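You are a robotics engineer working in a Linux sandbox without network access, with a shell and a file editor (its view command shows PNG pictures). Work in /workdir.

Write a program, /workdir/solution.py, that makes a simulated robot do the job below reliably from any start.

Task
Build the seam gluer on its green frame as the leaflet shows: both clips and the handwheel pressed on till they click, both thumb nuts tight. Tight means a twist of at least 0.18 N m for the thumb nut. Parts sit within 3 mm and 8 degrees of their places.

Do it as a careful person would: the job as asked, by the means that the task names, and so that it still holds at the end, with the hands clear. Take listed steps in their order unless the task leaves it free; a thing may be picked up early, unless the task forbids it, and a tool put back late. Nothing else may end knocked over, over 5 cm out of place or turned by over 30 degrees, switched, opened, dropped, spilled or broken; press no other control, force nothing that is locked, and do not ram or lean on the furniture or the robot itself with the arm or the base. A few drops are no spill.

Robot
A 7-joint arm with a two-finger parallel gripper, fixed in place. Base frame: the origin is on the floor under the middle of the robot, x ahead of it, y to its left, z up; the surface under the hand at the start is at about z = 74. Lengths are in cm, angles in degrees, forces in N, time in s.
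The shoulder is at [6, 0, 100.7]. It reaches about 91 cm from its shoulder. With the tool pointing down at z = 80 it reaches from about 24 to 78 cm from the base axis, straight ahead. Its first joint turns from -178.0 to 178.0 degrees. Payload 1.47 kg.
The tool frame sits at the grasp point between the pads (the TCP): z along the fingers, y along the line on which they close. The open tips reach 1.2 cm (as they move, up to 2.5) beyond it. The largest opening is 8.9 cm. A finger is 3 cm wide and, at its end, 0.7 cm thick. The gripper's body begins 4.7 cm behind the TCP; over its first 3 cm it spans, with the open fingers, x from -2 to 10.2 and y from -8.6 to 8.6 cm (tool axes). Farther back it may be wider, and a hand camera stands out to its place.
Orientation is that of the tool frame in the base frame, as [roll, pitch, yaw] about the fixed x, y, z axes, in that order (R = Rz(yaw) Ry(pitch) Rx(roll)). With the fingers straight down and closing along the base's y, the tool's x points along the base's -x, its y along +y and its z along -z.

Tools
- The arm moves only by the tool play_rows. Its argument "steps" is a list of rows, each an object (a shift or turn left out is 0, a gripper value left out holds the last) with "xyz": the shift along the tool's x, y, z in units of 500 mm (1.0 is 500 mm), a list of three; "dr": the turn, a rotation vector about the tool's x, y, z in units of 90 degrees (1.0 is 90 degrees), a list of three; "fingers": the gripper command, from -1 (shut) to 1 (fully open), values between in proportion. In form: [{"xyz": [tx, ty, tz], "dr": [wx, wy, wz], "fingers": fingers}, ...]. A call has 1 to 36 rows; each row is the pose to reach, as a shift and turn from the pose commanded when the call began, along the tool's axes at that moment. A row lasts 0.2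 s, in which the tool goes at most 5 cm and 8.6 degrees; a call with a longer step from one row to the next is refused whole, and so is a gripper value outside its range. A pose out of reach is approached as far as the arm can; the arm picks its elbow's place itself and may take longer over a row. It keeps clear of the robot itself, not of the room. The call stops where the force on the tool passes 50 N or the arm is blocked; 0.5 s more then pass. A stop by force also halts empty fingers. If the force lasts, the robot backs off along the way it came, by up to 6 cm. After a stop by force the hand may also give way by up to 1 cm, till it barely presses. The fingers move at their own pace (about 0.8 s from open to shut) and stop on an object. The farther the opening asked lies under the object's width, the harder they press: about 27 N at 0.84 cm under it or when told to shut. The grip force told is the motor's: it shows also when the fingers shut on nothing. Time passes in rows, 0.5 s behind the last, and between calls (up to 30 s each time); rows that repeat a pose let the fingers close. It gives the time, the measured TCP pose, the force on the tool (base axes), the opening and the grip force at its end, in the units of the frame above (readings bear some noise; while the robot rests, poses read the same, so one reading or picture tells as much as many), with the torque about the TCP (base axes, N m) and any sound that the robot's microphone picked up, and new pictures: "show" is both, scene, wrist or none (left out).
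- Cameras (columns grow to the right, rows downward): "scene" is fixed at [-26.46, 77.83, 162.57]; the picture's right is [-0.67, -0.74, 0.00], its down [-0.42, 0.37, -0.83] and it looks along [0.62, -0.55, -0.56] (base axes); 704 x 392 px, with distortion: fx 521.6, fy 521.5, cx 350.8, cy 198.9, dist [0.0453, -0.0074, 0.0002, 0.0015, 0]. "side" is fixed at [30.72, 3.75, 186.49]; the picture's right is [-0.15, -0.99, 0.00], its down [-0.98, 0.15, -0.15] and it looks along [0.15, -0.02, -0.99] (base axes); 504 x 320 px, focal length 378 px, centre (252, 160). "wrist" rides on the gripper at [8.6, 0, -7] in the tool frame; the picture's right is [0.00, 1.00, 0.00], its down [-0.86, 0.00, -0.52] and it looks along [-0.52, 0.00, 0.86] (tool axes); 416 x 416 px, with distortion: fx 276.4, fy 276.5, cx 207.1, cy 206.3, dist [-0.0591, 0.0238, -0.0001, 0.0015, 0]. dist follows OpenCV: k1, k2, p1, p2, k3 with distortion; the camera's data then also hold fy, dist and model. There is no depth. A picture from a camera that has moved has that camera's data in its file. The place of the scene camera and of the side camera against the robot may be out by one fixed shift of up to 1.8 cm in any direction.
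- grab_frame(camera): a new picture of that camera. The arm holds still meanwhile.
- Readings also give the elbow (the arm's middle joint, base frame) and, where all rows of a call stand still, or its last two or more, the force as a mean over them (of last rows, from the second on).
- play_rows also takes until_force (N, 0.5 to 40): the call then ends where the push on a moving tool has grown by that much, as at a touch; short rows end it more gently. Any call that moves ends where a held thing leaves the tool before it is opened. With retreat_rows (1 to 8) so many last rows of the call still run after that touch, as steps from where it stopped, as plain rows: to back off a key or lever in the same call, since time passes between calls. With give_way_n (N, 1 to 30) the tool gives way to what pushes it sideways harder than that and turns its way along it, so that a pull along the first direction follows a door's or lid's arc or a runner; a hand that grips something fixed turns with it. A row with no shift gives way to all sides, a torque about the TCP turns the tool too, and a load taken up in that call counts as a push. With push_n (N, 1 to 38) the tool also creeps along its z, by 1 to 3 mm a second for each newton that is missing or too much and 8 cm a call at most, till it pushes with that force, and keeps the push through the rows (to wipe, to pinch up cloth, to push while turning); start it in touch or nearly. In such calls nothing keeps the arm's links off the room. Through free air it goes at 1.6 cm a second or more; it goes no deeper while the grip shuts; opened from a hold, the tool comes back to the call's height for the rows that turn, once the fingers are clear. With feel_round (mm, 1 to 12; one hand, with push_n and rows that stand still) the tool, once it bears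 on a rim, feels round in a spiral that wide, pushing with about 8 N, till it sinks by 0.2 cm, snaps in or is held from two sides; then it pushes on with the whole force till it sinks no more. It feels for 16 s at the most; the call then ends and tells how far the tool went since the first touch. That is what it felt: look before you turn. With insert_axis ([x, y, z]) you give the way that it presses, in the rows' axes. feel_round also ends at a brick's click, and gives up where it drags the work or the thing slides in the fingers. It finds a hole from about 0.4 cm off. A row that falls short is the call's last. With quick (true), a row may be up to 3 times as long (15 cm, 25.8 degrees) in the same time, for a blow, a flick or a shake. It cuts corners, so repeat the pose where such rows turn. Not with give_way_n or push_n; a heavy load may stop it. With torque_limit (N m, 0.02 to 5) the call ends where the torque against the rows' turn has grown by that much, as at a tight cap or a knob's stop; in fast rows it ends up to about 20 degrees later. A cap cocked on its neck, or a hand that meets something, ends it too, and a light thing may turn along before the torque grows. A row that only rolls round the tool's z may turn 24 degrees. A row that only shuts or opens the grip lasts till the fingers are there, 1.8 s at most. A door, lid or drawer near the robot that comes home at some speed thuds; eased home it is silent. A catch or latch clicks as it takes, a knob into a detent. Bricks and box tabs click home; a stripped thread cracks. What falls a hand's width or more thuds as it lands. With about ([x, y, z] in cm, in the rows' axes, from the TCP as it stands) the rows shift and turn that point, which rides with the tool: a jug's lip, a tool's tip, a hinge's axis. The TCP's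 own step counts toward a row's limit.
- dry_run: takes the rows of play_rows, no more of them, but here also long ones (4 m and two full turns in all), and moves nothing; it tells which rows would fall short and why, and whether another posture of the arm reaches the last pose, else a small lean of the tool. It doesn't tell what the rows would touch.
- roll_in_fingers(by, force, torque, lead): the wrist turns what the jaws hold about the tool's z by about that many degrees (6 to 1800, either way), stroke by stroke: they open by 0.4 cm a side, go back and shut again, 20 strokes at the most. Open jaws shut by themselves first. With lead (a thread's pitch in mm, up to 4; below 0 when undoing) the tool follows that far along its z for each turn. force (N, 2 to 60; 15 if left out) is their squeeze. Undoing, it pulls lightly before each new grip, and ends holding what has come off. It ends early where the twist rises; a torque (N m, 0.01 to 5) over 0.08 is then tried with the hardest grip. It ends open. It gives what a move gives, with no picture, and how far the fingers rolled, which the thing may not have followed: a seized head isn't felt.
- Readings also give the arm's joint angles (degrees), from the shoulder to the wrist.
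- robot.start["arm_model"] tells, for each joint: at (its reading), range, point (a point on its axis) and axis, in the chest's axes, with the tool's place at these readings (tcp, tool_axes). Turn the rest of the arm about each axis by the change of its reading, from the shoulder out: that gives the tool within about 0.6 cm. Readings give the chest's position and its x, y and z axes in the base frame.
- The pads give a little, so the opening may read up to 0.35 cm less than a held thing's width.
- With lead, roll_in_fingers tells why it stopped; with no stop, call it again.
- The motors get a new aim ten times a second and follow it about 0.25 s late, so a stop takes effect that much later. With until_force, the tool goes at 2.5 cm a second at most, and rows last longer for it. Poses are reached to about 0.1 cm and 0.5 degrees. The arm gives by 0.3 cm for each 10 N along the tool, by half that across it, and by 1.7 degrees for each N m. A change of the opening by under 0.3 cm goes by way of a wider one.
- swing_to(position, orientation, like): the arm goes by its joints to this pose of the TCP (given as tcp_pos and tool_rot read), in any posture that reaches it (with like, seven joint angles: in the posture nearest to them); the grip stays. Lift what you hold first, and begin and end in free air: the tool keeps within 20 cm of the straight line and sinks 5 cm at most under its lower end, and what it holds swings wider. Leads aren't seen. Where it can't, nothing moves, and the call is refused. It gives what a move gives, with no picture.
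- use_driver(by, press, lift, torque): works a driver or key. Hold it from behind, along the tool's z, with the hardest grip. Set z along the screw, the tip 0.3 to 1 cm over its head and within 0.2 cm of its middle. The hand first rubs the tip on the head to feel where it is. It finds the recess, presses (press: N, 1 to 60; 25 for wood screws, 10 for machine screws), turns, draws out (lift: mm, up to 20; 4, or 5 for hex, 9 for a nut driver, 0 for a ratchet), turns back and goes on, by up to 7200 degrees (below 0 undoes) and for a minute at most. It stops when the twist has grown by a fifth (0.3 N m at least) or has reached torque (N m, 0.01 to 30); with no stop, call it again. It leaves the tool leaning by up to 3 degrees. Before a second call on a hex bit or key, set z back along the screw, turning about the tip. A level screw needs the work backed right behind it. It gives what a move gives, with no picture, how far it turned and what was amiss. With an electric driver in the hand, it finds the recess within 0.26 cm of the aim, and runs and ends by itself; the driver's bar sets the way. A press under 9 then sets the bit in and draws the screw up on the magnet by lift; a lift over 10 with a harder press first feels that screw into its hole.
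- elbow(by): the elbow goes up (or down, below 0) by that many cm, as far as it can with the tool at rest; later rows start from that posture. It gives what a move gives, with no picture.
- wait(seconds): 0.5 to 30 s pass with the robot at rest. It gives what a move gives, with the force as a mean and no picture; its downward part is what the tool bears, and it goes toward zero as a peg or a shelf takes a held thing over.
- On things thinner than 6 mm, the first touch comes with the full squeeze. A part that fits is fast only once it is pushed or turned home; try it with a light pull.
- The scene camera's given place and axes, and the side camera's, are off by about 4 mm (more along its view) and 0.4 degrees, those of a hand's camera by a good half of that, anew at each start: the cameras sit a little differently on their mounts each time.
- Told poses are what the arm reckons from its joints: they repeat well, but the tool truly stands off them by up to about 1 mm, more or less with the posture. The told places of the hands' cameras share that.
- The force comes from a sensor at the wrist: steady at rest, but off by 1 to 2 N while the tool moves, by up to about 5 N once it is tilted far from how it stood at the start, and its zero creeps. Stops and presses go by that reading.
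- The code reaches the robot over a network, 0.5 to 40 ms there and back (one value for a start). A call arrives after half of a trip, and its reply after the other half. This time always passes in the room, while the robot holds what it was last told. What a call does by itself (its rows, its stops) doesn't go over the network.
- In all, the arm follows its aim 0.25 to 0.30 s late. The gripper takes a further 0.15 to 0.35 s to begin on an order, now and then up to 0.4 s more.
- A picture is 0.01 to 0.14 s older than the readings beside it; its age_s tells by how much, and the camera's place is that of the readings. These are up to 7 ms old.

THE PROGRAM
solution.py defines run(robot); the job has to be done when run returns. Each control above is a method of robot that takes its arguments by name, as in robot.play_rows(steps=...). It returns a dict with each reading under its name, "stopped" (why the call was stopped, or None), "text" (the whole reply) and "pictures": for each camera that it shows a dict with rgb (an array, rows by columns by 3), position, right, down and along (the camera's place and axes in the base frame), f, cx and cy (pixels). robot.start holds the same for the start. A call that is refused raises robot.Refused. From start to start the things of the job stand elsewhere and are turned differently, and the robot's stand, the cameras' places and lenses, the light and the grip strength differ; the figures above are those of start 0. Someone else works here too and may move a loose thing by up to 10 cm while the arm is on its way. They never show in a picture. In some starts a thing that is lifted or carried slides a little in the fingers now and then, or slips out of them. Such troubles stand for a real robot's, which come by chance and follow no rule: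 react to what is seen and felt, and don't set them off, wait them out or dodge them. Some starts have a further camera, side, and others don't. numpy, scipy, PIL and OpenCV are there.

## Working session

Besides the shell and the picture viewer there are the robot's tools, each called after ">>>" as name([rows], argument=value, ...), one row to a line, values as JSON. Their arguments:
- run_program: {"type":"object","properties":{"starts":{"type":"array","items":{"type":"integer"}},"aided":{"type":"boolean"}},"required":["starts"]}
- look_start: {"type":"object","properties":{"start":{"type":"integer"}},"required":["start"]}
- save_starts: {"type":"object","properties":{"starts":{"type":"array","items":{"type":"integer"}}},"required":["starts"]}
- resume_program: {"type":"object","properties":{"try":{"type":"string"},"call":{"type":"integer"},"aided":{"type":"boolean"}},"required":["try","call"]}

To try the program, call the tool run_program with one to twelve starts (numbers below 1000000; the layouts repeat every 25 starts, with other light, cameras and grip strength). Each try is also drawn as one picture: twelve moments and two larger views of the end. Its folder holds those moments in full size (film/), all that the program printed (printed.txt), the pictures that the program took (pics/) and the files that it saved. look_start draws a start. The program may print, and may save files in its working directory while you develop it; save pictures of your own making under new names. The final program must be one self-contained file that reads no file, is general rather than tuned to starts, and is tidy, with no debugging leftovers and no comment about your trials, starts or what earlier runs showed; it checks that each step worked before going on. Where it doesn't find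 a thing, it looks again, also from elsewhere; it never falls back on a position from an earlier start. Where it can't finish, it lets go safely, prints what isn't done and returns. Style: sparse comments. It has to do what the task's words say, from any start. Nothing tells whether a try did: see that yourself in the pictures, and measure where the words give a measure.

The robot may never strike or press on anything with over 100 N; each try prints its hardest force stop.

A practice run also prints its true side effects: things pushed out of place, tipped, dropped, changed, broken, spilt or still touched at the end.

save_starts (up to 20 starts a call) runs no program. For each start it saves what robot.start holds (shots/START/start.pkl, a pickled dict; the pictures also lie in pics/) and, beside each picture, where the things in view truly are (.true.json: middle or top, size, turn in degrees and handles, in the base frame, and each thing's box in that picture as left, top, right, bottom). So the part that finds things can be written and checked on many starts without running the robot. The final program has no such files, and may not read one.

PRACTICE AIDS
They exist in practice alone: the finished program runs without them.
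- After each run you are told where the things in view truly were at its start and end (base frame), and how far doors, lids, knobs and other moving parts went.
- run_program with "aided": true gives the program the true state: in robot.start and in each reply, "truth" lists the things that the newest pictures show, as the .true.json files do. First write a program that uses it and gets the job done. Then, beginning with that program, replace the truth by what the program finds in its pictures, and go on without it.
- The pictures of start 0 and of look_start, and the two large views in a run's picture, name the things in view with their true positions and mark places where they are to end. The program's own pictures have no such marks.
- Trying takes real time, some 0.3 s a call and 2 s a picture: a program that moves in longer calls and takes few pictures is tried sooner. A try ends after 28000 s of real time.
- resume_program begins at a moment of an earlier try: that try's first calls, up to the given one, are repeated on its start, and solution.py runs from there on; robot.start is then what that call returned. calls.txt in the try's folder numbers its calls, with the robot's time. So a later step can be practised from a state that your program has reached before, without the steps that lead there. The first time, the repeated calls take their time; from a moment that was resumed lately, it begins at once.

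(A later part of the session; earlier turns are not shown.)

```bash
cd /workdir; cat src/f_scene.py
```

```text
# ---------------------------------------------------------------- what lies where

TABLE_FRONT, KIT_DEPTH, KIT_REACH, CRADLE_LIFT = 38, 35, 51, 0.44


class Thing:
    def __init__(self, kind, T, score=1.0):
        self.kind, self.T, self.score = kind, T, score
        self.loose, self.misses = kind in PARTS, 0

    @property
    def middle(self):
        return apply(self.T, self.kind.middle)


def apart(things):
    """The best thing at each spot, best first."""
    kept = []
    for thing in sorted(things, key=lambda t: -t.score):
        if thing.score > 0.2 and all(np.linalg.norm(thing.middle - t.middle) > 2.5 for t in kept):
            kept.append(thing)
    return kept


def novelty(thing, traces):
    """The share of its edges that the pictures show and nothing else explains."""
    marks = np.concatenate([t.support(thing.kind.shape, thing.T) for t in traces])
    return marks.sum() / (len(marks) + 10)


class Scene:
    """The things found so far, and the walls and boards around them."""

    def __init__(self, table):
        self.table = table
        self.things, self.borders, self.shunned = [], [], []
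        self.first_views, self.first_spots = [], []
        self.frame = None

    def solids(self, *but):
        return [(t.kind.shape, t.T) for t in self.things if t not in but] + self.borders

    def near(self, point, radius, *but):
        """The solids that come within radius of the point."""
        local = [(s, T, apply(inv(T), point)) for s, T in self.solids(*but)]
        return [(s, T) for s, T, p in local if np.linalg.norm(p - np.clip(p, s.low, s.high)) < radius]

    def usual_rests(self, kind):
        lifts = {PLATE: (0, 0.7, 1.4), FEED: (0, 0.7, 1.4), STEEL: (1.2,), RUBBER: (1.8,), ROD: (2.6,), WHEEL: (CRADLE_LIFT,)}
        return [kind.lying(np.eye(4), self.table + lift) for lift in lifts.get(kind, (0,))]

    def settle(self, kind, T, views, *but, free=False, trust=0.0):
        """The thing fitted to the pictures from about this pose. trust stands in for a colour that doesn't suit."""
        slack = leeway(0.5, 0.3 if kind.round == 1 else 0.03, 0.2, 8)
        if free or kind in (PLATE, FEED):
            slack = leeway(0.5, 0.8, 10, 8)
        others, P = self.near(apply(T, kind.middle), 12, *but), apply(T, kind.shape.wire[::23]) + 0.2 * EZ
        if len(views) > 1:
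            worth = [v.shows(P, others).mean() / gap(v.camera, T) for v in views]
            views = [views[k] for k in np.argsort(worth)[-5:] if worth[k] > 0] or views[:1]
        reach = int(np.clip(0.7 * views[0].f[0] / min(gap(v.camera, T) for v in views), 5, 14))
        T, share = fit(kind.shape, T, views, slack, others, (reach, 5, 3, 2, 1.5))
        return Thing(kind, T, share * max(colour_fit(kind, T, views, others), trust) * self.belongs(kind, T))

    def belongs(self, kind, T):
        """1 on the kit's patch of the table, less beyond it among other people's things, 0 in a board or wall."""
        if self.bordered(apply(T, kind.shape.wire[::9])).mean() > 0.1:
            return 0.0
        return np.clip(1 - (abs((inv(self.frame.T) @ T)[1, 3]) - KIT_REACH) / 25, 0, 1) if self.frame else 1.0

    def search(self, kind, flats, rests, tries=24):
        """The places where the pictures may show such a thing, best first."""
        seeds, views = [], [flat.view for flat in flats]
        lookalikes = kind.lookalikes if rests[0][2, 2] > 0.99 else [np.eye(4)]
        for flat in flats:
            spots = [spot for rest in rests for spot in flat.spots(kind, rest, 30)]
            middles = np.reshape([apply(T, kind.middle) for _, T in spots], (-1, 3))
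            sound = flat.view.shows(middles + [0, 0, 0.3], self.solids()) & ~self.taken(kind, middles)
            seeds += itertools.compress(spots, sound)
        seeds = kind.distinct([T for _, T in sorted(seeds, key=lambda seed: -seed[0])], 0.7, 20, tries)
        found = [self.settle(kind, T @ S, views) for T in seeds for S in lookalikes]
        found = sorted(found, key=lambda t: -t.score)
        found += [self.settle(kind, t.T, views) for t in found[:5]]
        return sorted(found, key=lambda t: -t.score)

    def find_stray(self, kind, flats, expected, spot):
        """The places where a missing part may lie, best first. Its expected lie is None if it has fallen."""
        views, rests = [flat.view for flat in flats], [RESTS[k] for k in steady_rests(kind) | {expected or 0}]
        traces, found = [self.traces(view) for view in views], self.search(kind, flats, self.usual_rests(kind), 16)[:6]
        for R in rests:
            found += self.search(kind, flats, [kind.lying(R, self.table)], 12)[:4]
        found = self.weigh(found, traces, expected)
        if spot is not None and (not found or found[0].score < 0.65):
            found = apart(found + self.weigh(self.search_freely(kind, traces, spot), traces, expected))
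        return apart(self.weigh(sum((self.other_lies(t, rests, views) for t in found[:3]), []), traces, expected) + found)

    def traces(self, view):
        def foreign(uv):
            grain = cv2.erode(likeness(view.tint, WOOD), np.ones((5, 5), np.uint8)) > 0.4
            return grain[uv[:, 1], uv[:, 0]] | self.bordered(view.on_level(uv, self.table))
        return Traces(view, self.solids(), foreign)

    def volume(self, kind, traces, centre, cell, n):
        """A cube of cells, with how well the pictures agree on an edge in each, and on the kind's colour."""
        grid = centre + cell * np.mgrid[-n:n + 1, -n:n + 1, -n:n + 1].transpose(1, 2, 3, 0)
        P = grid.reshape(-1, 3)
        free = (P[:, 2] > self.table - cell) & (P[:, 2] < self.table + 17)
        count, *signs = sum(t.signs(kind, P[free], cell) for t in traces)
        agreed = np.full((2, len(P)), -0.5, np.float32)
        agreed[:, free] = ((np.array(signs) + 0.4) / (count + 1)) ** 2
        solid = ndimage.binary_erosion(self.inside(P).reshape(grid.shape[:3]))
        return grid, *(agreed.reshape(2, *solid.shape) - np.float32(0.5) * solid)

    def search_freely(self, kind, traces, spot):
        """The poses near the spot, turned in any way, that the pictures speak for most."""
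        radius, shape, views = np.linalg.norm(kind.size) / 2, kind.shape, [t.view for t in traces]
        grid, edge, colour = self.volume(kind, traces, np.r_[spot[:2], self.table + 6], 0.5, 28)
        hope = ndimage.gaussian_filter(np.maximum(edge * (0.3 + colour) - 0.12, 0), 0.6 * radius)
        peaks = hope == ndimage.maximum_filter(hope, int(3 * radius))
        seeds, n, pad = [], 8, 10 if kind.round is None or radius < 4 else 20
        cell = radius / (pad - 1)
        wire, skin = (P[np.linspace(0, len(P) - 1, k).astype(int)] - kind.middle
                      for P, k in ((shape.wire, 61), (shape.skin[kind.painted(shape.skin)], 23)))
        for centre in grid[peaks][np.argsort(-hope[peaks])[:4]]:
            cube, edge, colour = self.volume(kind, traces, centre, cell, n + pad)
            edge, colour = (np.lib.stride_tricks.sliding_window_view(a, (2 * n + 1,) * 3) for a in (edge, colour))
            for R in kind.attitudes:
                score = sum(a[tuple(np.round(P @ R.T / cell).astype(int).T + pad)].mean(0) * weight
                            for a, P, weight in ((edge, wire, 1), (colour, skin, 0.15 if kind.grey else 0.6)))
                middle = cube[pad:, pad:, pad:][np.unravel_index(score.argmax(), score.shape)]
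                seeds.append((score.max(), pose(middle - R @ kind.middle, R)))
        seeds = [T for _, T in sorted(seeds, key=lambda seed: -seed[0])[:150]]
        found = [self.settle(kind, T, views, free=True) for T in kind.distinct(seeds, 0.15 * radius, 25, 24)]
        found.sort(key=lambda t: -t.score * novelty(t, traces))
        return [self.settle(kind, t.T, views, free=True) for t in found[:6]]

    def other_lies(self, thing, rests, views):
        """The likeliest ways in which a part could lie at this spot, also on a slant."""
        kind, (T, rest) = thing.kind, resting(thing.kind, thing.T)
        yaw, floor = heading((T @ inv(RESTS[rest]))[:3, 0]), apply(T, kind.shape.wire)[:, 2].min()
        found = [thing]
        for R, a in itertools.product(rests, (0, 90, 180, 270)):
            for level in {self.table, max(self.table, round(floor, 1))}:
                U = kind.lying(turn(EZ, yaw + a) @ R, level)
                U = shift(*(thing.middle - apply(U, kind.middle))[:2]) @ U
                found.append(self.settle(kind, U, views, free=level > self.table))
        found = sorted(found, key=lambda t: -t.score)[:4]
        return found + [self.settle(kind, t.T, views, free=True) for t in found]

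    def grounded(self, kind, T, tilt=4.0, height=0.5):
        """The pose laid flat on the table or on the part's holder if it nearly lies there, else None."""
        U, rest = resting(kind, T)
        upright, middle = U @ inv(RESTS[rest]), apply(T, kind.middle)
        cradled = kind is WHEEL and any(t.kind is CRADLE and gap(t.T, T) < 3 for t in self.things)
        for lift in (0, REST.shape.high[2]) if kind in (PLATE, FEED) else (CRADLE_LIFT * cradled,):
            U = kind.lying(turn(EZ, heading(upright[:3, 0])) @ RESTS[rest], self.table + lift)
            off = middle - apply(U, kind.middle)
            if upright[2, 2] > np.cos(np.radians(tilt)) and abs(off[2]) < height:
                return shift(*off[:2]) @ U

    def in_frame(self, point):
        return np.all(abs(apply(inv(self.frame.T), point) - FRAME.middle) < FRAME.size / 2 + [0, 0, 5])

    def lodged(self, thing):
        """Whether a part lies in or on the frame, or leans on something."""
        T, rest = resting(thing.kind, thing.T)
        return self.in_frame(thing.middle) or T[2, :3] @ RESTS[rest][2, :3] < 0.96

    def weigh(self, found, traces, expected):
        """Marks down odd lies, what few pictures show, what known things explain, and what was to be seen before the part fell."""
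        weighed = []
        for thing in found:
            kind, P = thing.kind, apply(thing.T, thing.kind.shape.wire[::7])
            if P[:, 2].min() > self.table - 0.5 and not self.taken(kind, thing.middle[None])[0]:
                sight = sum(t.view.shows(P + [0, 0, 0.2], self.near(thing.middle, 20)).mean() for t in traces)
                score = thing.score * min(0.55 + 0.3 * sight, 1) * min(0.3 + novelty(thing, traces), 1)
                score *= 1 if expected in (None, lie(kind, thing.T)) else 0.88
                if self.grounded(kind, thing.T, 2, 0.15) is None:
                    score *= 0.94 if self.borne(kind, thing.T) else 0.55
                if self.inside(apply(thing.T, kind.shape.cloud[::5])).mean() > 0.25:
                    score *= 0.55
                if expected is None and all(np.linalg.norm(thing.middle - spot) > 3 for spot in self.first_spots):
                    before = [v for v in self.first_views if v.shows(P).mean() > 0.5]
                    score -= 0.7 * max(self.settle(kind, thing.T, before).score - 0.2, 0) if before else 0
                weighed.append(Thing(kind, self.above_table(kind, resting(kind, thing.T)[0]), score))
        return apart(weighed)

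    def inside(self, P, *but):
        """Which of these points lie in a solid."""
        solids = self.near(P.mean(0), np.linalg.norm(np.ptp(P, axis=0)), *but)
        return np.any([np.zeros(len(P), bool)] + [shape.contains(apply(inv(T), P)) for shape, T in solids], 0)

    def borne(self, kind, T):
        """Whether something lies close under a part at this pose."""
        P = apply(T, kind.shape.wire[::len(kind.shape.wire) // 60])
        P = np.vstack([P - drop * EZ for drop in (0, 0.25, 0.5, 0.75, 1)])
        return P[:, 2].min() < self.table or self.inside(P).any()

    def astray(self, thing, views):
        """The pose of a part that clearly isn't at its known place, else None."""
        shape, others = thing.kind.shape, self.near(thing.middle, 15, thing)
        if not self.in_sight(thing, views, 0.15):
            return None
        share = polish(shape, thing.T, views, leeway(0.05, 0.05, 0.5, 0.5), others)[1]
        guesses = [nudge(thing.T, np.r_[0, 0, up, np.radians(tilt) @ thing.T[:3, :3].T]) for up, tilt in (
            (0, (0, 0, 0)), (0.7, (0, 0, 0)), (1.5, (0, 0, 0)), (2.5, (0, 0, 0)), (1, (10, 0, 0)), (1, (-10, 0, 0)), (1, (0, 15, 0)), (1, (0, -15, 0)))]
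        T, best = best_fit(fit(shape, guess, views, leeway(0.3, 0.5, 6, 3), others, (9, 5, 3, 2, 1.5)) for guess in guesses)
        T = thing.kind.nearest_twin(T, thing.T)
        off = np.abs(apply(T, thing.kind.middle) - thing.middle) > (0.28, 0.28, 0.4)
        return T if share < 0.4 or (best > 1.15 * share and (off.any() or angle(T, thing.T) > 7)) else None

    def patch(self):
        """Points just over the table, wherever a part of the kit may lie."""
        P = apply(self.frame.T, np.mgrid[3 - KIT_DEPTH:KIT_DEPTH:3, 3 - KIT_REACH:KIT_REACH + 1:3, 1:2].reshape(3, -1).T)
        return P[~self.bordered(P + 1.5 * EX) & ~self.inside(P)]

    def shown_well(self, P, view):
        ok = np.linalg.norm(P - view.camera[:3, 3], axis=1) < 48
        ok[ok] = view.shows(P[ok], self.solids(), margin=28)
        return ok

    def lacks(self, kind):
        return kind.count - sum(t.kind is kind for t in self.things)

    def loose(self, kind):
        return [t for t in self.things if t.kind is kind and t.loose]

    def take_stock(self, flats, least):
        """Adds the things that are lacking, as far as the pictures show them that well."""
        for kind in (RUBBER, PAN, PLATE, FEED, CLIP, GUIDE, LOW, NUT, ROD, STEEL, REST, TALL, BLOCK, WHEEL):
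            if self.lacks(kind):
                for thing in self.search(kind, flats, self.usual_rests(kind)):
                    if thing.score > least and self.lacks(kind) and not self.taken(kind, thing.middle[None])[0]:
                        self.things.append(Thing(kind, self.above_table(kind, thing.T), thing.score))

    def admit(self, thing, before):
        """Adds a part that was missing. A clip looks the same either way up, so its top is taken to be where it was."""
        if thing.kind is CLIP and thing.T[:3, 2] @ (EZ if before is None else before[:3, 2]) < 0:
            thing.T = CLIP.flipped(thing.T)
        self.things.append(thing)
        return thing

    def add_holders(self, views):
        """The rack under the rollers and the cradle under the handwheel."""
        for kind, holder in ((RUBBER, RACK), (WHEEL, CRADLE)):
            for thing in self.loose(kind)[:self.lacks(holder)]:
                T = shift(*thing.T[:2, 3], self.table) @ turn(EZ, heading(thing.T[:3, 1]) - 90)
                self.things.append(self.settle(RACK, T, views) if holder is RACK else Thing(holder, T))

    def confirm(self, thing, views):
        """The thing as these pictures show it near its known pose, or None."""
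        kind = thing.kind
        lookalikes = kind.lookalikes if thing.T[2, 2] > 0.99 else [np.eye(4)]
        starts = [nudge(thing.T @ S, np.r_[d, 0, 0, 0, np.radians(a)]) for S in lookalikes
                  for d, a in (((0, 0), 0), ((0, 0), 14), ((0, 0), -14), ((0.6, 0), 0), ((-0.6, 0), 0), ((0, 0.6), 0), ((0, -0.6), 0))]
        found = [self.settle(kind, T, views, thing, trust=0.65) for T in starts]
        best = max(found, key=lambda t: t.score * (1.06 if angle(t.T, thing.T) < 45 else 1))
        if best.score > 0.4:
            others = self.near(best.middle, 12, thing)
            flat = self.grounded(kind, best.T, height=0.2 if kind in (STEEL, RUBBER, ROD) else 0.45)
            slack = leeway(0.3, 0.3, 3 if kind in (PLATE, FEED) else 0.3, 3) if flat is None else leeway(0.3, 0.005, 0.05, 3)
            T = polish(kind.shape, best.T if flat is None else flat, views, slack, others)[0]
            return Thing(kind, self.above_table(kind, T), best.score)

    def above_table(self, kind, T):
        return raised(T, max(self.table - apply(T, kind.shape.wire)[:, 2].min(), 0))

    def in_sight(self, thing, views, share=0.6):
        P, others = apply(thing.T, thing.kind.shape.wire[::7]) + [0, 0, 0.2], self.solids(thing)
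        return [v for v in views if v.shows(P, others).mean() > share]

    def refine_near(self, centre, views):
        for thing in self.things:
            if thing.loose and thing is not centre and gap(thing.T, centre.T) < 12 and self.in_sight(thing, views):
                seen = self.settle(thing.kind, thing.T, views, thing)
                thing.T = self.above_table(thing.kind, seen.T) if seen.score > 0.55 else thing.T

    def recheck(self, views):
        """Forgets the loose parts that are no longer where they were."""
        for thing in [t for t in self.things if t.loose]:
            showing = self.in_sight(thing, views)
            if showing and self.settle(thing.kind, thing.T, showing, thing).score < 0.35:
                self.things.remove(thing)

    def inland(self, P):
        """How far these points are from the table's front edge."""
        return apply(inv(self.frame.T), P)[..., 0] + TABLE_FRONT if self.frame else np.inf

    def taken(self, kind, P):
        """Which points lie off the table or in a part that is known already."""
        out = self.bordered(P) | (self.inland(P) < 0)
        for thing in self.things:
            Q, shape = apply(inv(thing.T), P), thing.kind.shape
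            if thing.kind in PARTS and (thing.kind is not PAN or kind is PAN or kind.grey):
                out |= np.all((Q > shape.low - 0.3) & (Q < shape.high + 0.3), 1)
        return out

    def find_borders(self, flats):
        """Long straight edges at table level round the frame: the pale feet of leaning boards behind it, walls beside it."""
        self.borders = []
        depth, side = np.arange(13, 62, 0.25), np.arange(-80, 80, 0.5)
        grid = np.dstack([*np.meshgrid(depth, side, indexing="ij"), np.zeros((len(depth), len(side)))])
        for yaw, swings in ((0, range(-6, 7)), (90, (0,)), (-90, (0,))):
            lines = []
            for T in (self.frame.T @ turn(EZ, yaw + a) for a in swings):
                edge, pale, seen = self.edge_map(flats, apply(T, grid), heading(T[:3, 1]))
                step = np.roll(pale, -2, 0) - np.roll(pale, 2, 0)
                lined = ndimage.binary_closing((edge > 0.35) & ((step > 0.12) | (yaw != 0)), np.ones((1, 7 if yaw else 3)))
                for i, run in ndimage.find_objects(ndimage.label(lined, [[0, 0, 0], [1, 1, 1], [0, 0, 0]])[0]):
                    a, b = side[run][[0, -1]]
                    ends = seen[i, :run.start][0, -6:].all(), seen[i, run.stop:][0, :6].all()
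                    if b - a > (19 if all(ends) else 13) and yaw == 0:
                        a, b = a - (0.4 if ends[0] else 40), b + (0.4 if ends[1] else 40)
                        lines.append((-(edge * step)[i, run].sum(), T, depth[i][0], a, b, 15))
                    elif b - a > 12 and yaw != 0 and lined[i].sum() > 0.6 * seen[i].sum():
                        lines.append((depth[i][0], T, depth[i][0], -99, 99, 0))
            for _, T, d, a, b, back in sorted(lines, key=lambda line: line[0]):
                if not self.bordered(apply(T, [[d + 3, np.clip(0, a + 4, b - 4), 1]])).any():
                    outline = [(d - 1.2, -1), (d - 1.2 + back, 27 if back else 80), (d + 60, 27), (d + 60, -1)]
                    self.borders.append((Shape([Prism(1, a, b, outline)], 99), T))

    def edge_map(self, flats, P, direction):
        """For points of the table: how clear an edge of that heading runs there, their brightness, and whether they are seen."""
        total = 0
        for flat in flats:
            edge = flat.edges(self.table)[round(direction / 180 * flat.WAYS) % flat.WAYS]
            tint, seen = flat.tints(self.table)
            at = np.float32((P[..., :2] - flat.xy[0, 0]) / flat.CELL)[..., ::-1].copy()
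            maps = np.dstack([cv2.dilate(edge, np.ones((3, 3), np.uint8)), tint[..., 0] * seen, seen])
            total = total + cv2.remap(maps, at, None, cv2.INTER_LINEAR)
        edge, pale, count = total.transpose(2, 0, 1)
        seen = (count > 0.9) & ~self.bordered(P.reshape(-1, 3)).reshape(count.shape)
        return edge * seen / np.maximum(count, 1), pale / np.maximum(count, 1), seen

    def bordered(self, P):
        return np.any([np.zeros(len(P), bool)] + [shape.contains(apply(inv(T), P)) for shape, T in self.borders], 0)
```

```bash
cd /workdir; cat src/c_fit.py; ls runs/035_start4; grep -n -i "rescue" runs/035_start4/log.txt | head
```

```text
# ---------------------------------------------------------------- pictures and edge matching

class View:
    """A picture with the poses of its camera and of the hand, and the fingers that hide part of it."""

    def __init__(self, picture, camera, hand=None, fingers=None):
        self.picture, self.rgb = picture, picture["rgb"].astype(np.float32)
        self.h, self.w = self.rgb.shape[:2]
        self.f = np.array([picture["f"], picture.get("fy", picture["f"])], float)
        self.c = np.array([picture["cx"], picture["cy"]], float)
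        self.dist = np.array(picture.get("dist", np.zeros(5)), float)
        self.camera, self.hand = camera, hand
        self.screens = [(fingers, hand)] if fingers else []
        r, g, b = self.rgb.transpose(2, 0, 1)
        luma = cv2.GaussianBlur(0.3 * r + 0.55 * g + 0.15 * b, (0, 0), 0.6)
        chroma = cv2.GaussianBlur(np.dstack([r - g, (r + g) / 2 - b]), (0, 0), 0.9)
        self.tones = np.dstack([luma, 0.6 * chroma])
        self.open = np.ones((self.h, self.w), np.uint8)
        for shape, T in self.screens:
            for prism in shape.prisms:
                corners = self.project(apply(T, list(itertools.product(*zip(prism.low, prism.high)))))
                cv2.fillConvexPoly(self.open, cv2.convexHull(corners.astype(np.int32)), 0)
        log = np.log(cv2.GaussianBlur(self.rgb, (0, 0), 0.8) + 6)
        tint = np.dstack([log.mean(2), log[..., 0] - log[..., 1], log[..., 1] - log[..., 2]])
        dull = (self.open > 0) & (np.abs(tint[..., 1:]).max(2) < 0.25)
        self.tint = tint - np.median(tint[dull if dull.any() else self.open > 0], 0)
        shade = ndimage.median_filter((self.tint[..., 0] * dull)[4::8, 4::8], 13)
        self.tint[..., 0] -= cv2.resize(np.clip(shade, -0.4, 0.25), (self.w, self.h))

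    def moved(self, hand):
        """The camera as it would stand with the hand at that pose."""
        view = copy.copy(self)
        view.camera, view.screens = hand @ inv(self.hand) @ self.camera, [(shape, hand) for shape, _ in self.screens]
        return view

    def project(self, P):
        Q = apply(inv(self.camera), P)
        x, y = (Q[..., k] / np.maximum(Q[..., 2], 0.5) for k in (0, 1))
        r2 = np.minimum(x * x + y * y, 1.5)
        k1, k2, p1, p2, k3 = self.dist
        s = 1 + r2 * (k1 + r2 * (k2 + r2 * k3))
        return np.stack([x * s + 2 * p1 * x * y + p2 * (r2 + 2 * x * x),
                         y * s + 2 * p2 * x * y + p1 * (r2 + 2 * y * y)], -1) * self.f + self.c

    def rays(self, uv):
        K = np.array([[self.f[0], 0, self.c[0]], [0, self.f[1], self.c[1]], [0, 0, 1]])
        xy = cv2.undistortPoints(np.asarray(uv, float).reshape(-1, 1, 2), K, self.dist)[:, 0]
        return np.c_[xy, np.ones(len(xy))] @ self.camera[:3, :3].T

    def on_level(self, uv, z):
        d, eye = self.rays(uv), self.camera[:3, 3]
        return eye + d * ((z - eye[2]) / np.minimum(d[:, 2], -1e-3))[:, None]

    def shows(self, P, others=(), margin=4):
        uv = self.project(P)
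        ok = np.all((uv > margin) & (uv < np.array([self.w, self.h]) - 1 - margin), 1)
        for shape, T in (*self.screens, *others):
            if ok.any():
                ok[ok] = ~shape.hides(apply(inv(T), P[ok]), apply(inv(T), self.camera[:3, 3]))
        return ok

    def edges(self, shape, T, others=()):
        """The shape's edge points in sight: their numbers, pixels, and normals in the picture."""
        k, outline = shape.seen_from(apply(inv(T), self.camera[:3, 3]))
        ok = self.shows(apply(T, shape.outside[k]), others)
        k, outline = k[ok], outline[ok]
        uv = self.project(apply(T, shape.P[k]))
        along = unit(self.project(apply(T, shape.P[k] + 0.01 * shape.tangent[k])) - uv)
        return k, uv, np.c_[-along[:, 1], along[:, 0]], outline

    def slopes(self, uv, normal, reach):
        """How steeply the picture changes along each normal, in half pixels up to reach either way."""
        s = np.arange(-reach - 1, reach + 1.1, 0.5)
        along = np.c_[normal[:, 1], -normal[:, 0]]
        profile = 0
        for t in (-1.2, 0, 1.2):
            at = ((uv + t * along)[:, None] + s[:, None] * normal[:, None]).astype(np.float32)
            profile = profile + cv2.remap(self.tones, at, None, cv2.INTER_CUBIC, borderMode=cv2.BORDER_REPLICATE) / 3
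        return s[1:-1], np.linalg.norm(profile[:, 2:] - profile[:, :-2], axis=2)

    def match(self, uv, normal, reach):
        """The offset to the likeliest edge on each normal, and its weight (0 to 1).

        With a long reach, the shift that suits all points best is sought first.
        """
        near = min(reach, 2.5)
        s, g = self.slopes(uv, normal, reach + (near if reach > near else 0))
        clear, centre = g ** 2 / (g ** 2 + 6.0 ** 2), np.zeros((len(uv), 1))
        if reach > near:
            shifts = np.mgrid[-reach:reach + 1, -reach:reach + 1].reshape(2, -1)
            shifts = shifts[:, np.hypot(*shifts) <= reach]
            votes = np.take_along_axis(g ** 2 / (g ** 2 + 10.0 ** 2), np.round(2 * (normal @ shifts - s[0])).astype(int), 1)
            centre = normal @ shifts[:, [np.argmax(votes.mean(0) * (1 - 0.1 * np.hypot(*shifts) / reach))]]
        peak = (g[:, 1:-1] >= g[:, :-2]) & (g[:, 1:-1] > g[:, 2:])
        weight = clear[:, 1:-1] * peak * np.maximum(1 - ((s[1:-1] - centre) / (near + 0.7)) ** 2, 0) ** 2
        i, j = np.arange(len(uv)), np.argmax(weight, 1)
        a, b, c = g[i, j], g[i, j + 1], g[i, j + 2]
        return s[j + 1] + 0.5 * np.clip(0.5 * (a - c) / np.minimum(a - 2 * b + c, -1e-6), -0.5, 0.5), weight[i, j]

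    def pull(self, P, normal, origin):
        """How far each point moves along its normal in the picture as a body shifts and turns about origin."""
        uv = self.project(P)
        g = np.stack([np.sum((self.project(P + 0.01 * e) - uv) * normal, 1) / 0.01 for e in np.eye(3)], 1)
        return np.c_[g, np.cross(P - origin, g)]

    def residuals(self, shape, T, reach, others=()):
        k, uv, normal, outline = self.edges(shape, T, others)
        if len(k) < 6:
            return np.zeros((0, 3)), np.zeros((0, 2)), np.zeros(0), np.zeros(0), np.zeros(0, bool)
        return (apply(T, shape.P[k]), normal, *self.match(uv, normal, reach), outline)


def leeway(across, up, tilt, spin):
    """The motions that a fit may use, each at its usual size."""
    return np.diag([across, across, up, *np.radians([tilt, tilt, spin])])


def fit(shape, start, views, slack, others=(), reaches=(5, 3, 2, 1.5)):
    """Pulls the shape's edges onto those in the pictures. Gives the pose and the share of edges found."""
    T, d, found, seen = start, np.zeros(slack.shape[1]), 0.0, 0.0
    for reach in reaches:
        H, b, found, seen = np.eye(len(d)), -d, 0.0, 0.0
        for view in views:
            P, normal, offset, weight, outline = view.residuals(shape, T, reach, others)
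            J = view.pull(P, normal, T[:3, 3]) @ slack
            H, b = H + J.T @ (J * weight[:, None]), b + J.T @ (offset * weight)
            found, seen = found + weight @ (1 + outline), seen + np.sum(1 + outline)
        d = d + np.linalg.solve(H, b)
        T = nudge(start, slack @ d)
    return T, found / (seen + 10)


def best_fit(results):
    return max(results, key=lambda result: result[1])


def polish(shape, T, views, slack, others=()):
    """A fit from several poses close by, since neighbouring edges are easily taken for one another."""
    steps = [np.zeros(6)] + [s * d / np.linalg.norm(d[:3]) for d in slack.T if np.linalg.norm(d[:3]) > 0.1 for s in (0.2, -0.2)]
    return best_fit(fit(shape, nudge(T, d), views, slack, others, (2.5, 2, 1.5, 1.5)) for d in steps)


def find_fingers(fingers, views):
    """The mean of the pictures, in which only the fingers stay sharp, and the camera's shift that they call for."""
    mean = View({**views[0].picture, "rgb": np.mean([v.rgb for v in views], 0)}, inv(views[0].hand) @ views[0].camera)
    starts = [shift(*d) for d in itertools.product(np.linspace(-0.7, 0.7, 11), repeat=3)]
    starts.sort(key=lambda T: -mean.residuals(fingers, T, 2.5)[3].sum())
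    T = best_fit(fit(fingers, T, [mean], leeway(0.3, 0.3, 0.01, 0.01)) for T in starts[:30])[0]
    return mean, -T[:3, 3] @ mean.camera[:3, :3]


def calibrate(shape, start, views, fingers, mean, seat):
    """Fits a fixed thing and the camera's seat on the hand together. Gives the pose and the seat's correction."""
    size = np.concatenate([np.diag(leeway(2, 1.5, 0.01, 5)), np.diag(leeway(0.25, 0.25, 0.35, 0.35))]
                          + [np.diag(leeway(0.05, 0.05, 0.06, 0.06))] * len(views))
    d = np.zeros((2 + len(views), 6))
    d[1, :3] = seat
    for reach in np.repeat((10, 7, 5, 4, 3, 2.5, 2, 1.5), 3):
        T, H, b = nudge(start, d[0]), np.diag(size ** -2), -d.ravel() * size ** -2
        for i, view in [*enumerate(views), (None, mean)]:
            view, own = copy.copy(view), [1] if i is None else [1, 2 + i]
            view.camera = view.camera @ nudge(np.eye(4), d[own].sum(0))
            P, normal, offset, weight, _ = view.residuals(*((fingers, np.eye(4), 2) if i is None else (shape, T, reach)))
            J = np.zeros((len(P),) + d.shape)
            J[:, 0] = 0 if i is None else view.pull(P, normal, T[:3, 3])
            J[:, own] = -(view.pull(P, normal, view.camera[:3, 3]) @ np.kron(np.eye(2), view.camera[:3, :3]))[:, None]
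            J, weight = J.reshape(len(P), d.size), weight * (3 if i is None else 1)
            H, b = H + J.T @ (J * weight[:, None]), b + J.T @ (offset * weight)
        d += np.linalg.solve(H, b).reshape(d.shape)
    return nudge(start, d[0]), nudge(np.eye(4), d[1])


def likeness(tint, colour):
    """How well tints (brightness, red over green, green over blue, all against the table's) suit a colour."""
    misses = [(t - np.clip(t, low, high)) * sharpness
              for t, low, high, sharpness in zip(cv2.split(tint), colour[0::2], colour[1::2], (6.7, 14.3, 11.1))]
    return np.exp(-0.5 * sum(miss * miss for miss in misses))


def colour_fit(kind, T, views, others=()):
    """How well the thing's own colour ends at its outline in the pictures (0 to 1)."""
    marks = [0.0]
    for view in views:
        k, uv, normal, outline = view.edges(kind.shape, T, others)
        outline &= kind.painted(kind.shape.P[k])
        if outline.any():
            at = np.float32([uv[outline] + s * normal[outline] for s in (2, -2)])
            a, b = likeness(cv2.remap(view.tint, at, None, cv2.INTER_LINEAR), kind.colour)
            marks += list(np.maximum(a, b) if kind.grey else abs(a - b))
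    return min(1.0, 1.8 * np.mean(marks))


class Flat:
    """A square of one picture, laid out on level planes, in which outlines are searched for."""
    CELL, WAYS = 0.25, 12

    def __init__(self, view, centre, radius):
        self.view = view
        steps = np.arange(-int(radius / self.CELL), int(radius / self.CELL) + 1) * self.CELL
        self.xy = np.stack(np.meshgrid(centre[0] + steps, centre[1] + steps, indexing="ij"), -1)
        blur = 0.3 * self.CELL * view.f[0] / np.linalg.norm(view.camera[:3, 3] - centre)
        self.tint = cv2.GaussianBlur(view.tint, (0, 0), blur)

    @functools.lru_cache(4)
    def tints(self, z):
        """The picture laid out at this height, and where it shows anything."""
        uv = self.view.project(np.dstack([self.xy, np.full(self.xy.shape[:2], z)])[::2, ::2]).astype(np.float32)
        uv = cv2.warpAffine(uv, np.float32([[2, 0, 0], [0, 2, 0]]), self.xy.shape[1::-1])
        tint = cv2.remap(self.tint, uv, None, cv2.INTER_LINEAR, borderMode=cv2.BORDER_REPLICATE)
        return tint, cv2.erode(cv2.remap(self.view.open, uv, None, cv2.INTER_NEAREST), np.ones((3, 3), np.uint8))

    @functools.lru_cache(20)
    def edges(self, z):
        """For each direction, how clear an edge runs that way at this height."""
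        tint, seen = self.tints(z)
        gy, gx = (cv2.Sobel(tint, -1, *d, scale=0.25) for d in ((1, 0), (0, 1)))
        xx, xy, yy = (cv2.transform(a, np.ones((1, 3))) for a in (gx * gx, gx * gy, gy * gy))
        c, s = np.float32([yy - xx, -2 * xy]) * (seen / (xx + yy + 0.1 ** 2))
        ways = np.float32(2 * np.pi * np.arange(self.WAYS) / self.WAYS)
        return [cv2.GaussianBlur(np.maximum(c * np.cos(a) + s * np.sin(a), 0) ** 2, (3, 3), 0.7) for a in ways]

    def gather(self, maps, P, window):
        total, (i0, i1, j0, j1) = 0, window
        for plane, (i, j) in zip(maps, np.round(P[:, :2] / self.CELL).astype(int)):
            total = total + plane[i0 + i:i1 + i, j0 + j:j1 + j]
        return total / len(P)

    def spots(self, kind, rest, count):
        """The likeliest poses of a thing that lies like rest, turned about the vertical."""
        P, tangent, skin, halo = kind.plan(rest)
        radius = np.linalg.norm(P[:, :2], axis=1).max()
        pad = int(max(radius, np.linalg.norm(halo[:, :2], axis=1).max()) / self.CELL) + 2
        tint, seen = self.tints(np.median(skin[:, 2]))
        like = likeness(tint, kind.colour) * seen
        hopeful = cv2.blur(like, (pad, pad))[pad:-pad, pad:-pad] > 0.08
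        if not hopeful.any():
            return []
        (i0, j0), (i1, j1) = np.argwhere(hopeful).min(0) + pad, np.argwhere(hopeful).max(0) + pad + 1
        planes = [self.edges(round(z * 2.5) / 2.5) for z in P[:, 2]]
        span = kind.span(rest)
        yaws = np.linspace(0, span, int(np.radians(span) * radius / 0.45) + 1, endpoint=False)
        best, which = np.zeros((i1 - i0, j1 - j0), np.float32), np.zeros((i1 - i0, j1 - j0))
        for yaw in yaws:
            ways = np.round((np.degrees(np.arctan2(tangent[:, 1], tangent[:, 0])) + yaw) / 180 * self.WAYS).astype(int)
            Z = turn(EZ, yaw)
            score = self.gather([p[w % self.WAYS] for p, w in zip(planes, ways)], apply(Z, P), (i0, i1, j0, j1))
            inner, outer = (self.gather([like] * len(Q), apply(Z, Q), (i0, i1, j0, j1)) for Q in (skin, halo))
            score *= inner if kind.grey else np.maximum(inner - outer, 0)
            which[score > best] = yaw
            best = np.maximum(best, score)
        peaks = np.argwhere((best == ndimage.maximum_filter(best, 7)) & (best > 0.04))
        peaks = sorted(peaks, key=lambda p: -best[p[0], p[1]])[:count]
        return [(best[i, j], shift(*self.xy[i0 + i, j0 + j]) @ turn(EZ, which[i, j]) @ rest) for i, j in peaks]


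def keyed(uv, normal):
    """Edge points so that those close by and about parallel lie within 3 of one another."""
    return np.c_[uv, 4 * (normal[:, 0] ** 2 - normal[:, 1] ** 2), 8 * normal.prod(1)]


class Traces:
    """The edges in a picture that none of the known solids explains; foreign picks pixels to leave out."""

    def __init__(self, view, solids, foreign):
        self.view, self.solids = view, solids
        slope = np.stack([cv2.Sobel(view.tones, -1, *d) for d in ((1, 0), (0, 1))], -1)
        edge = cv2.Canny(np.int16(slope[..., 0]), np.int16(slope[..., 1]), 25, 45, L2gradient=True)
        v, u = np.nonzero(edge * cv2.erode(view.open, np.ones((7, 7), np.uint8)))
        steepest = np.linalg.norm(slope[v, u], axis=2).argmax(1)
        found = keyed(np.c_[u, v], unit(slope[v, u, steepest]))
        known = np.vstack([keyed(*view.edges(shape, T, solids)[1:3]) for shape, T in solids])
        new = (cKDTree(known).query(found)[0] > 3) & ~foreign(np.c_[u, v])
        self.tree, blank = cKDTree(found[new]), np.ones(edge.shape, np.uint8)
        blank[v[new], u[new]] = 0
        self.distance = cv2.distanceTransform(blank, cv2.DIST_L2, 3)

    def support(self, shape, T):
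        """For each edge point in sight, whether such an edge runs there."""
        return self.tree.query(keyed(*self.view.edges(shape, T, self.solids)[1:3]), distance_upper_bound=3)[0] < 3

    def signs(self, kind, P, cell):
        """For each point: whether it is in sight, near such an edge, and in front of the kind's colour."""
        view = self.view
        seen, uv = view.shows(P, self.solids), np.clip(view.project(P), 0, [view.w - 1, view.h - 1])
        u, v = np.round(uv).astype(int).T
        miss = self.distance[v, u] * np.linalg.norm(P - view.camera[:3, 3], axis=1) / view.f[0] / cell
        return seen * np.array([np.ones(len(P)), np.exp(-miss ** 2), likeness(view.tint, kind.colour)[v, u]])
calls.txt
film
film.png
log.txt
looks.pkl
pics
printed.txt
solution.py
state142.pkl
state51.pkl
state65.pkl
state80.pkl
state96.pkl
251:  rescue [ 4.9  10.84  4.52] yaw 90.0 tilt [-15.   0.] open 2.5 by [ 1.31 12.93  0.  ]
288:  rescue [ 4.48 11.37  3.76] yaw 90.0 tilt [-15.   0.] open 2.4 by [0.28 9.   0.  ]
325:  rescue [ 4.36 11.36  3.77] yaw -75.0 tilt [-14.5  -3.9] open 2.8 by [0.24 9.   0.  ]
362:  rescue [ 4.91 11.18  3.8 ] yaw 60.0 tilt [-13.    7.5] open 3.6 by [0.24 9.   0.  ]
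399:  rescue [ 4.48 12.54  3.78] yaw 90.0 tilt [-15.   0.] open 2.4 by [0.25 9.   0.  ]
436:  rescue [ 4.48 11.7   3.87] yaw -90.0 tilt [-40.   0.] open 2.4 by [0.24 9.   0.  ]
473:  rescue [ 4.05 12.52  3.79] yaw -75.0 tilt [-14.5  -3.9] open 2.8 by [0.24 9.   0.  ]
510:  rescue [ 5.53 12.16  3.77] yaw 60.0 tilt [-13.    7.5] open 3.6 by [0.26 9.   0.  ]
547:  rescue [ 3.58 11.79  4.13] yaw -60.0 tilt [-26. -15.] open 3.7 by [0.27 9.   0.  ]
582:  rescue [ 5.05 11.32  3.92] yaw -120.0 tilt [-26.  15.] open 3.6 by [0.15 5.   0.  ]
```

```bash
cd /workdir; sed -n 235,330p runs/035_start4/log.txt | cut -c1-260
```

```text
   #165 t412 play 10  -> [ 5.94  1.8  19.47] yaw 38.5 tilt [-0.  -0.1] F[ 0.  -0.6  0.2] w8.89 q[  0   6  -2  64 -32] 
   #166 look
   #167 t414 play 9  -> [ 3.33  2.67 19.41] yaw 103.6 tilt [ 0.1 -0.1] F[ 0.1 -0.2  0.1] w8.89 q[ -7  14  -5  62 -94] 
   #168 look
  stray [4.01 1.36 3.88] r[-8.7 -0.  -5.8] 0.61 T-E [-0.03  0.13 -0.03]; [ 3.83 -0.14  4.  ] r[  0.    0.6 172.1] 0.27 T-E [ 0.41  3.76 -0.33];
  AUDIT
  plan ROD at [61.13  5.57 77.63] NONE
   #169 t449 play 22  -> [ 5.66  0.38 19.52] yaw -54.2 tilt [0.2 0. ] F[ 0.  -0.3  0.1] w8.89 q[ 8 -6  2 64 56] 
   #170 look
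   #171 t451 play 9  -> [ 6.64  2.74 19.45] yaw 5.8 tilt [-0.1  0.1] F[ 0.  -0.1  0. ] w8.89 q[ 3  3 -1 65  1] 
   #172 look
   #173 t454 play 9  -> [ 5.16  4.69 19.53] yaw 65.6 tilt [0.2 0.1] F[ 0.3 -0.4  0.1] w8.89 q[ -2  12  -4  64 -55] 
   #174 look
  confirm 0.75 moved [-0.02 -0.02 -0.04] 0.2 T-E [-0.01  0.15  0.01]
  plan ROD at [61.11  5.55 77.59] NONE
  DRAG ROD
  rescue [ 4.9  10.84  4.52] yaw 90.0 tilt [-15.   0.] open 2.5 by [ 1.31 12.93  0.  ]
   #175 t488 play 7  -> [ 4.93 10.84 11.5 ] yaw 90.0 tilt [-15.1  -0.1] F[0.2 0.  0. ] w2.50 q[ 11  10 -22  63 -59] 
   #176 t490 play 12 {'until_force': 6} -> [ 4.88 10.78  5.53] yaw 90.0 tilt [-15.1  -0.1] F[0.4 0.1 0. ] w2.50 q[ 11   9 -24  56 -56] 
   #177 t492 play 6 {'until_force': 5} -> [ 4.85 10.8   4.5 ] yaw 90.0 tilt [-15.1  -0. ] F[ 0.1 -0.1  0.3] w2.50 q[ 12   9 -24  55 -56] 
   #178 t494 play 2  -> [ 4.85 10.81  4.63] yaw 89.3 tilt [-15.1   0.1] F[-0.5  0.2  1.8] w1.76 q[ 12   9 -24  55 -55] 
   #179 t495 play 1  -> [ 4.84 10.81  4.61] yaw 89.3 tilt [-15.  -0.] F[0.2 0.2 0.3] w1.72 q[ 12   9 -24  55 -55] 
   #180 t497 play 27 {'until_force': 14} -> [ 4.55 11.74  4.34] yaw 88.9 tilt [-16.    1.2] F[-2.5  2.2 -0.1] w1.56 q[ 13   9 -24  57 -54] stopped in row 5: '
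   #181 t498 play 2  -> [ 4.73 11.49  4.35] yaw 88.9 tilt [-16.    1.2] F[0.  0.2 0.1] w2.54 q[ 13   8 -24  57 -54] 
   #182 t500 play 5  -> [ 4.68 11.44 11.38] yaw 88.9 tilt [-16.    1.2] F[ 0.3 -0.1 -0.1] w2.54 q[ 12  10 -22  65 -57] 
   #183 t502 play 7  -> [ 4.65 11.48 19.55] yaw 88.9 tilt [-16.    1.1] F[-0.2 -0.2 -0.3] w2.54 q[ 12  11 -20  76 -61] 
  LOOK FOR ROD
   #184 t507 play 23  -> [ 5.01  0.83 19.46] yaw -63.6 tilt [-0.1 -0. ] F[-0.1 -0.4  0. ] w8.89 q[ 13 -10   4  63  65] 
   #185 look
   #186 t510 play 10  -> [ 6.43  3.36 19.5 ] yaw 6.3 tilt [-0.2 -0.1] F[ 0.  -0.1 -0.5] w8.89 q[ 6  0  0 64  0] 
   #187 look
   #188 t512 play 10  -> [ 4.49  5.51 19.52] yaw 76.5 tilt [-0.2 -0.3] F[-0.2  0.1  0. ] w8.89 q[  0  10  -4  63 -65] 
   #189 look
  stray [4.26 1.72 1.7 ] r[-0.2  0.  -1.6] 0.67 T-E [-0.    0.16 -0.01];
   #190 t525 play 23  -> [ 4.1  0.3 19.5] yaw -93.9 tilt [ 0.2 -0.1] F[-0.3 -0.1 -0.1] w8.89 q[ 14 -12   4  62  95] 
   #191 look
   #192 t527 play 9  -> [ 6.51  1.63 19.55] yaw -28.8 tilt [ 0.1 -0. ] F[ 0.1 -0.3  0.3] w8.89 q[ 7 -3  1 64 33] 
   #193 look
   #194 t530 play 10  -> [ 6.14  4.42 19.54] yaw 41.4 tilt [-0.1  0.1] F[ 0.1 -0.4  0. ] w8.89 q[  1   8  -3  65 -32] 
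   #195 look
   #196 t532 play 9  -> [ 3.54  5.2  19.53] yaw 106.1 tilt [-0.2 -0.2] F[ 0.1 -0.3  0.1] w8.89 q[ -6  17  -6  62 -93] 
   #197 look
  stray [4.29 1.7  1.71] r[-0.2  0.  -1.6] 0.67 T-E [-0.03  0.18 -0.03];
  plan ROD at [61.33  5.92 75.63] NONE
   #198 t559 play 22  -> [ 5.75  0.78 19.49] yaw -53.7 tilt [ 0.2 -0.1] F[ 0.  -0.2 -0.2] w8.89 q[ 8 -5  2 64 56] 
   #199 look
   #200 t561 play 9  -> [ 6.79  3.05 19.47] yaw 6.1 tilt [0.1 0.1] F[-0.1 -0.2  0. ] w8.89 q[ 3  4 -2 65  1] 
   #201 look
   #202 t564 play 9  -> [ 5.36  5.03 19.48] yaw 66.2 tilt [-0.1  0.1] F[ 0.   0.1 -0.2] w8.89 q[ -2  13  -5  64 -55] 
   #203 look
  confirm 0.74 moved [-0.08  0.02 -0.09] 0.1 T-E [0.05 0.15 0.06]
  plan ROD at [61.25  5.95 75.54] NONE
  DRAG ROD
  rescue [ 4.48 11.37  3.76] yaw 90.0 tilt [-15.   0.] open 2.4 by [0.28 9.   0.  ]
   #204 t597 play 8  -> [ 4.43 11.39 10.74] yaw 90.0 tilt [-15.1  -0.1] F[-0.4 -0.1 -0.1] w2.38 q[  9  13 -24  62 -57] 
   #205 t600 play 12 {'until_force': 6} -> [ 4.51 11.32  4.75] yaw 89.9 tilt [-15.   -0.1] F[ 0.1 -0.1  0.3] w2.38 q[ 10  11 -26  55 -54] 
   #206 t601 play 6 {'until_force': 5} -> [ 4.51 11.39  3.72] yaw 89.9 tilt [-15.   -0.1] F[ 0.  -0.3 -0.1] w2.38 q[ 10  11 -26  54 -54] 
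   #207 t603 play 2  -> [ 4.47 11.37  3.72] yaw 89.6 tilt [-15.    0.1] F[-1.5 -0.3  0.1] w1.60 q[ 10  11 -26  54 -54] 
   #208 t604 play 1  -> [ 4.46 11.36  3.73] yaw 89.7 tilt [-15.  -0.] F[ 1.5  0.7 -4.3] w1.60 q[ 10  11 -26  54 -54] 
   #209 t605 play 19 {'until_force': 14} -> [ 4.49 11.5   3.81] yaw 89.3 tilt [-15.3   0.4] F[-1.7 -0.3  0. ] w1.56 q[ 10  11 -26  55 -53] stopped in row 4: '
   #210 t606 play 2  -> [ 4.48 11.49  3.93] yaw 89.7 tilt [-15.   -0.2] F[ 0.1  0.  -0.1] w2.46 q[ 10  11 -26  54 -54] 
   #211 t608 play 5  -> [ 4.56 11.46 10.98] yaw 89.6 tilt [-15.   -0.2] F[ 0.3  0.  -0.4] w2.46 q[  9  13 -24  62 -57] 
   #212 t610 play 8  -> [ 4.5  11.49 19.53] yaw 89.6 tilt [-15.   -0.2] F[ 0.2 -0.5 -0.2] w2.46 q[  9  14 -21  73 -60] 
  LOOK FOR ROD
   #213 t615 play 23  -> [ 5.39  0.65 19.49] yaw -63.6 tilt [ 0.2 -0. ] F[ 0.1  0.1 -0.1] w8.89 q[10 -7  3 63 65] 
   #214 look
   #215 t618 play 10  -> [ 6.85  3.18 19.45] yaw 6.4 tilt [-0.   0.3] F[ 0.  -0.3 -0.1] w8.89 q[ 4  3 -1 65  1] 
   #216 look
   #217 t620 play 10  -> [ 4.87  5.28 19.54] yaw 76.5 tilt [-0.1  0.2] F[ 0.2 -0.3  0. ] w8.89 q[ -3  13  -5  64 -64] 
   #218 look
  stray [4.27 1.73 1.7 ] r[-0.2  0.  -1.4] 0.68 T-E [-0.01  0.24 -0.01];
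   #219 t632 play 23  -> [ 4.15  0.37 19.46] yaw -93.9 tilt [ 0.1 -0. ] F[-0.1 -0.2 -0.2] w8.89 q[ 12 -10   3  62  95] 
   #220 look
   #221 t634 play 9  -> [ 6.5   1.58 19.46] yaw -28.8 tilt [ 0.1 -0. ] F[-0.4 -0.4  0.1] w8.89 q[ 5 -1  0 64 33] 
   #222 look
   #223 t637 play 10  -> [ 6.18  4.46 19.56] yaw 41.4 tilt [-0.2 -0.1] F[-0.1 -0.4  0. ] w8.89 q[  0  10  -4  65 -31] 
   #224 look
   #225 t640 play 9  -> [ 3.57  5.21 19.49] yaw 106.1 tilt [-0.1 -0.1] F[ 0.2 -0.5 -0.4] w8.89 q[ -8  19  -6  62 -93] 
   #226 look
  stray [4.29 1.74 1.72] r[-0.3  0.  -1.4] 0.68 T-E [-0.03  0.23 -0.03];
  plan ROD at [61.33  5.97 75.63] NONE
   #227 t664 play 22  -> [ 5.81  0.75 19.54] yaw -53.8 tilt [ 0.2 -0.1] F[-0.2 -0.2 -0.1] w8.89 q[ 7 -3  2 64 57] 
   #228 look
   #229 t667 play 9  -> [ 6.85  3.09 19.5 ] yaw 6.2 tilt [-0.   0.2] F[ 0.1 -0.3 -0.4] w8.89 q[ 2  5 -2 65  1] 
   #230 look
   #231 t669 play 9  -> [ 5.27  5.12 19.47] yaw 66.5 tilt [-0.3 -0.1] F[ 0.1 -0.3  0.1] w8.89 q[ -4  14  -6  64 -54] 
   #232 look
  confirm 0.76 moved [-0.04 -0.01 -0.09] 0.1 T-E [0.02 0.24 0.05]
  plan ROD at [61.28  5.96 75.55] NONE
  DRAG ROD
  rescue [ 4.36 11.36  3.77] yaw -75.0 tilt [-14.5  -3.9] open 2.8 by [0.24 9.   0.  ]
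   #233 t705 play 23  -> [ 4.32 11.34 10.74] yaw -75.0 tilt [-14.5  -3.8] F[ 0.3 -0.8  0.4] w2.81 q[ 26  -7 -14  54 103] 
   #234 t708 play 12 {'until_force': 6} -> [ 4.31 11.37  4.78] yaw -75.1 tilt [-14.7  -3.9] F[ 0.  -0.4 -0.2] w2.81 q[ 26  -8 -15  46 105] 
   #235 t710 play 6 {'until_force': 5} -> [ 4.35 11.43  3.77] yaw -75.1 tilt [-14.7  -3.9] F[ 0.2 -0.3 -0.2] w2.81 q[ 26  -8 -15  45 106] 
   #236 t711 play 2  -> [ 4.37 11.43  3.78] yaw -75.4 tilt [-14.7  -3.9] F[0.7 0.1 0.1] w2.07 q[ 26  -8 -15  46 106] 
   #237 t712 play 1  -> [ 4.36 11.43  3.79] yaw -75.4 tilt [-14.6  -3.8] F[ 1.2  0.4 -2.1] w2.07 q[ 26  -8 -15  46 106] 
```

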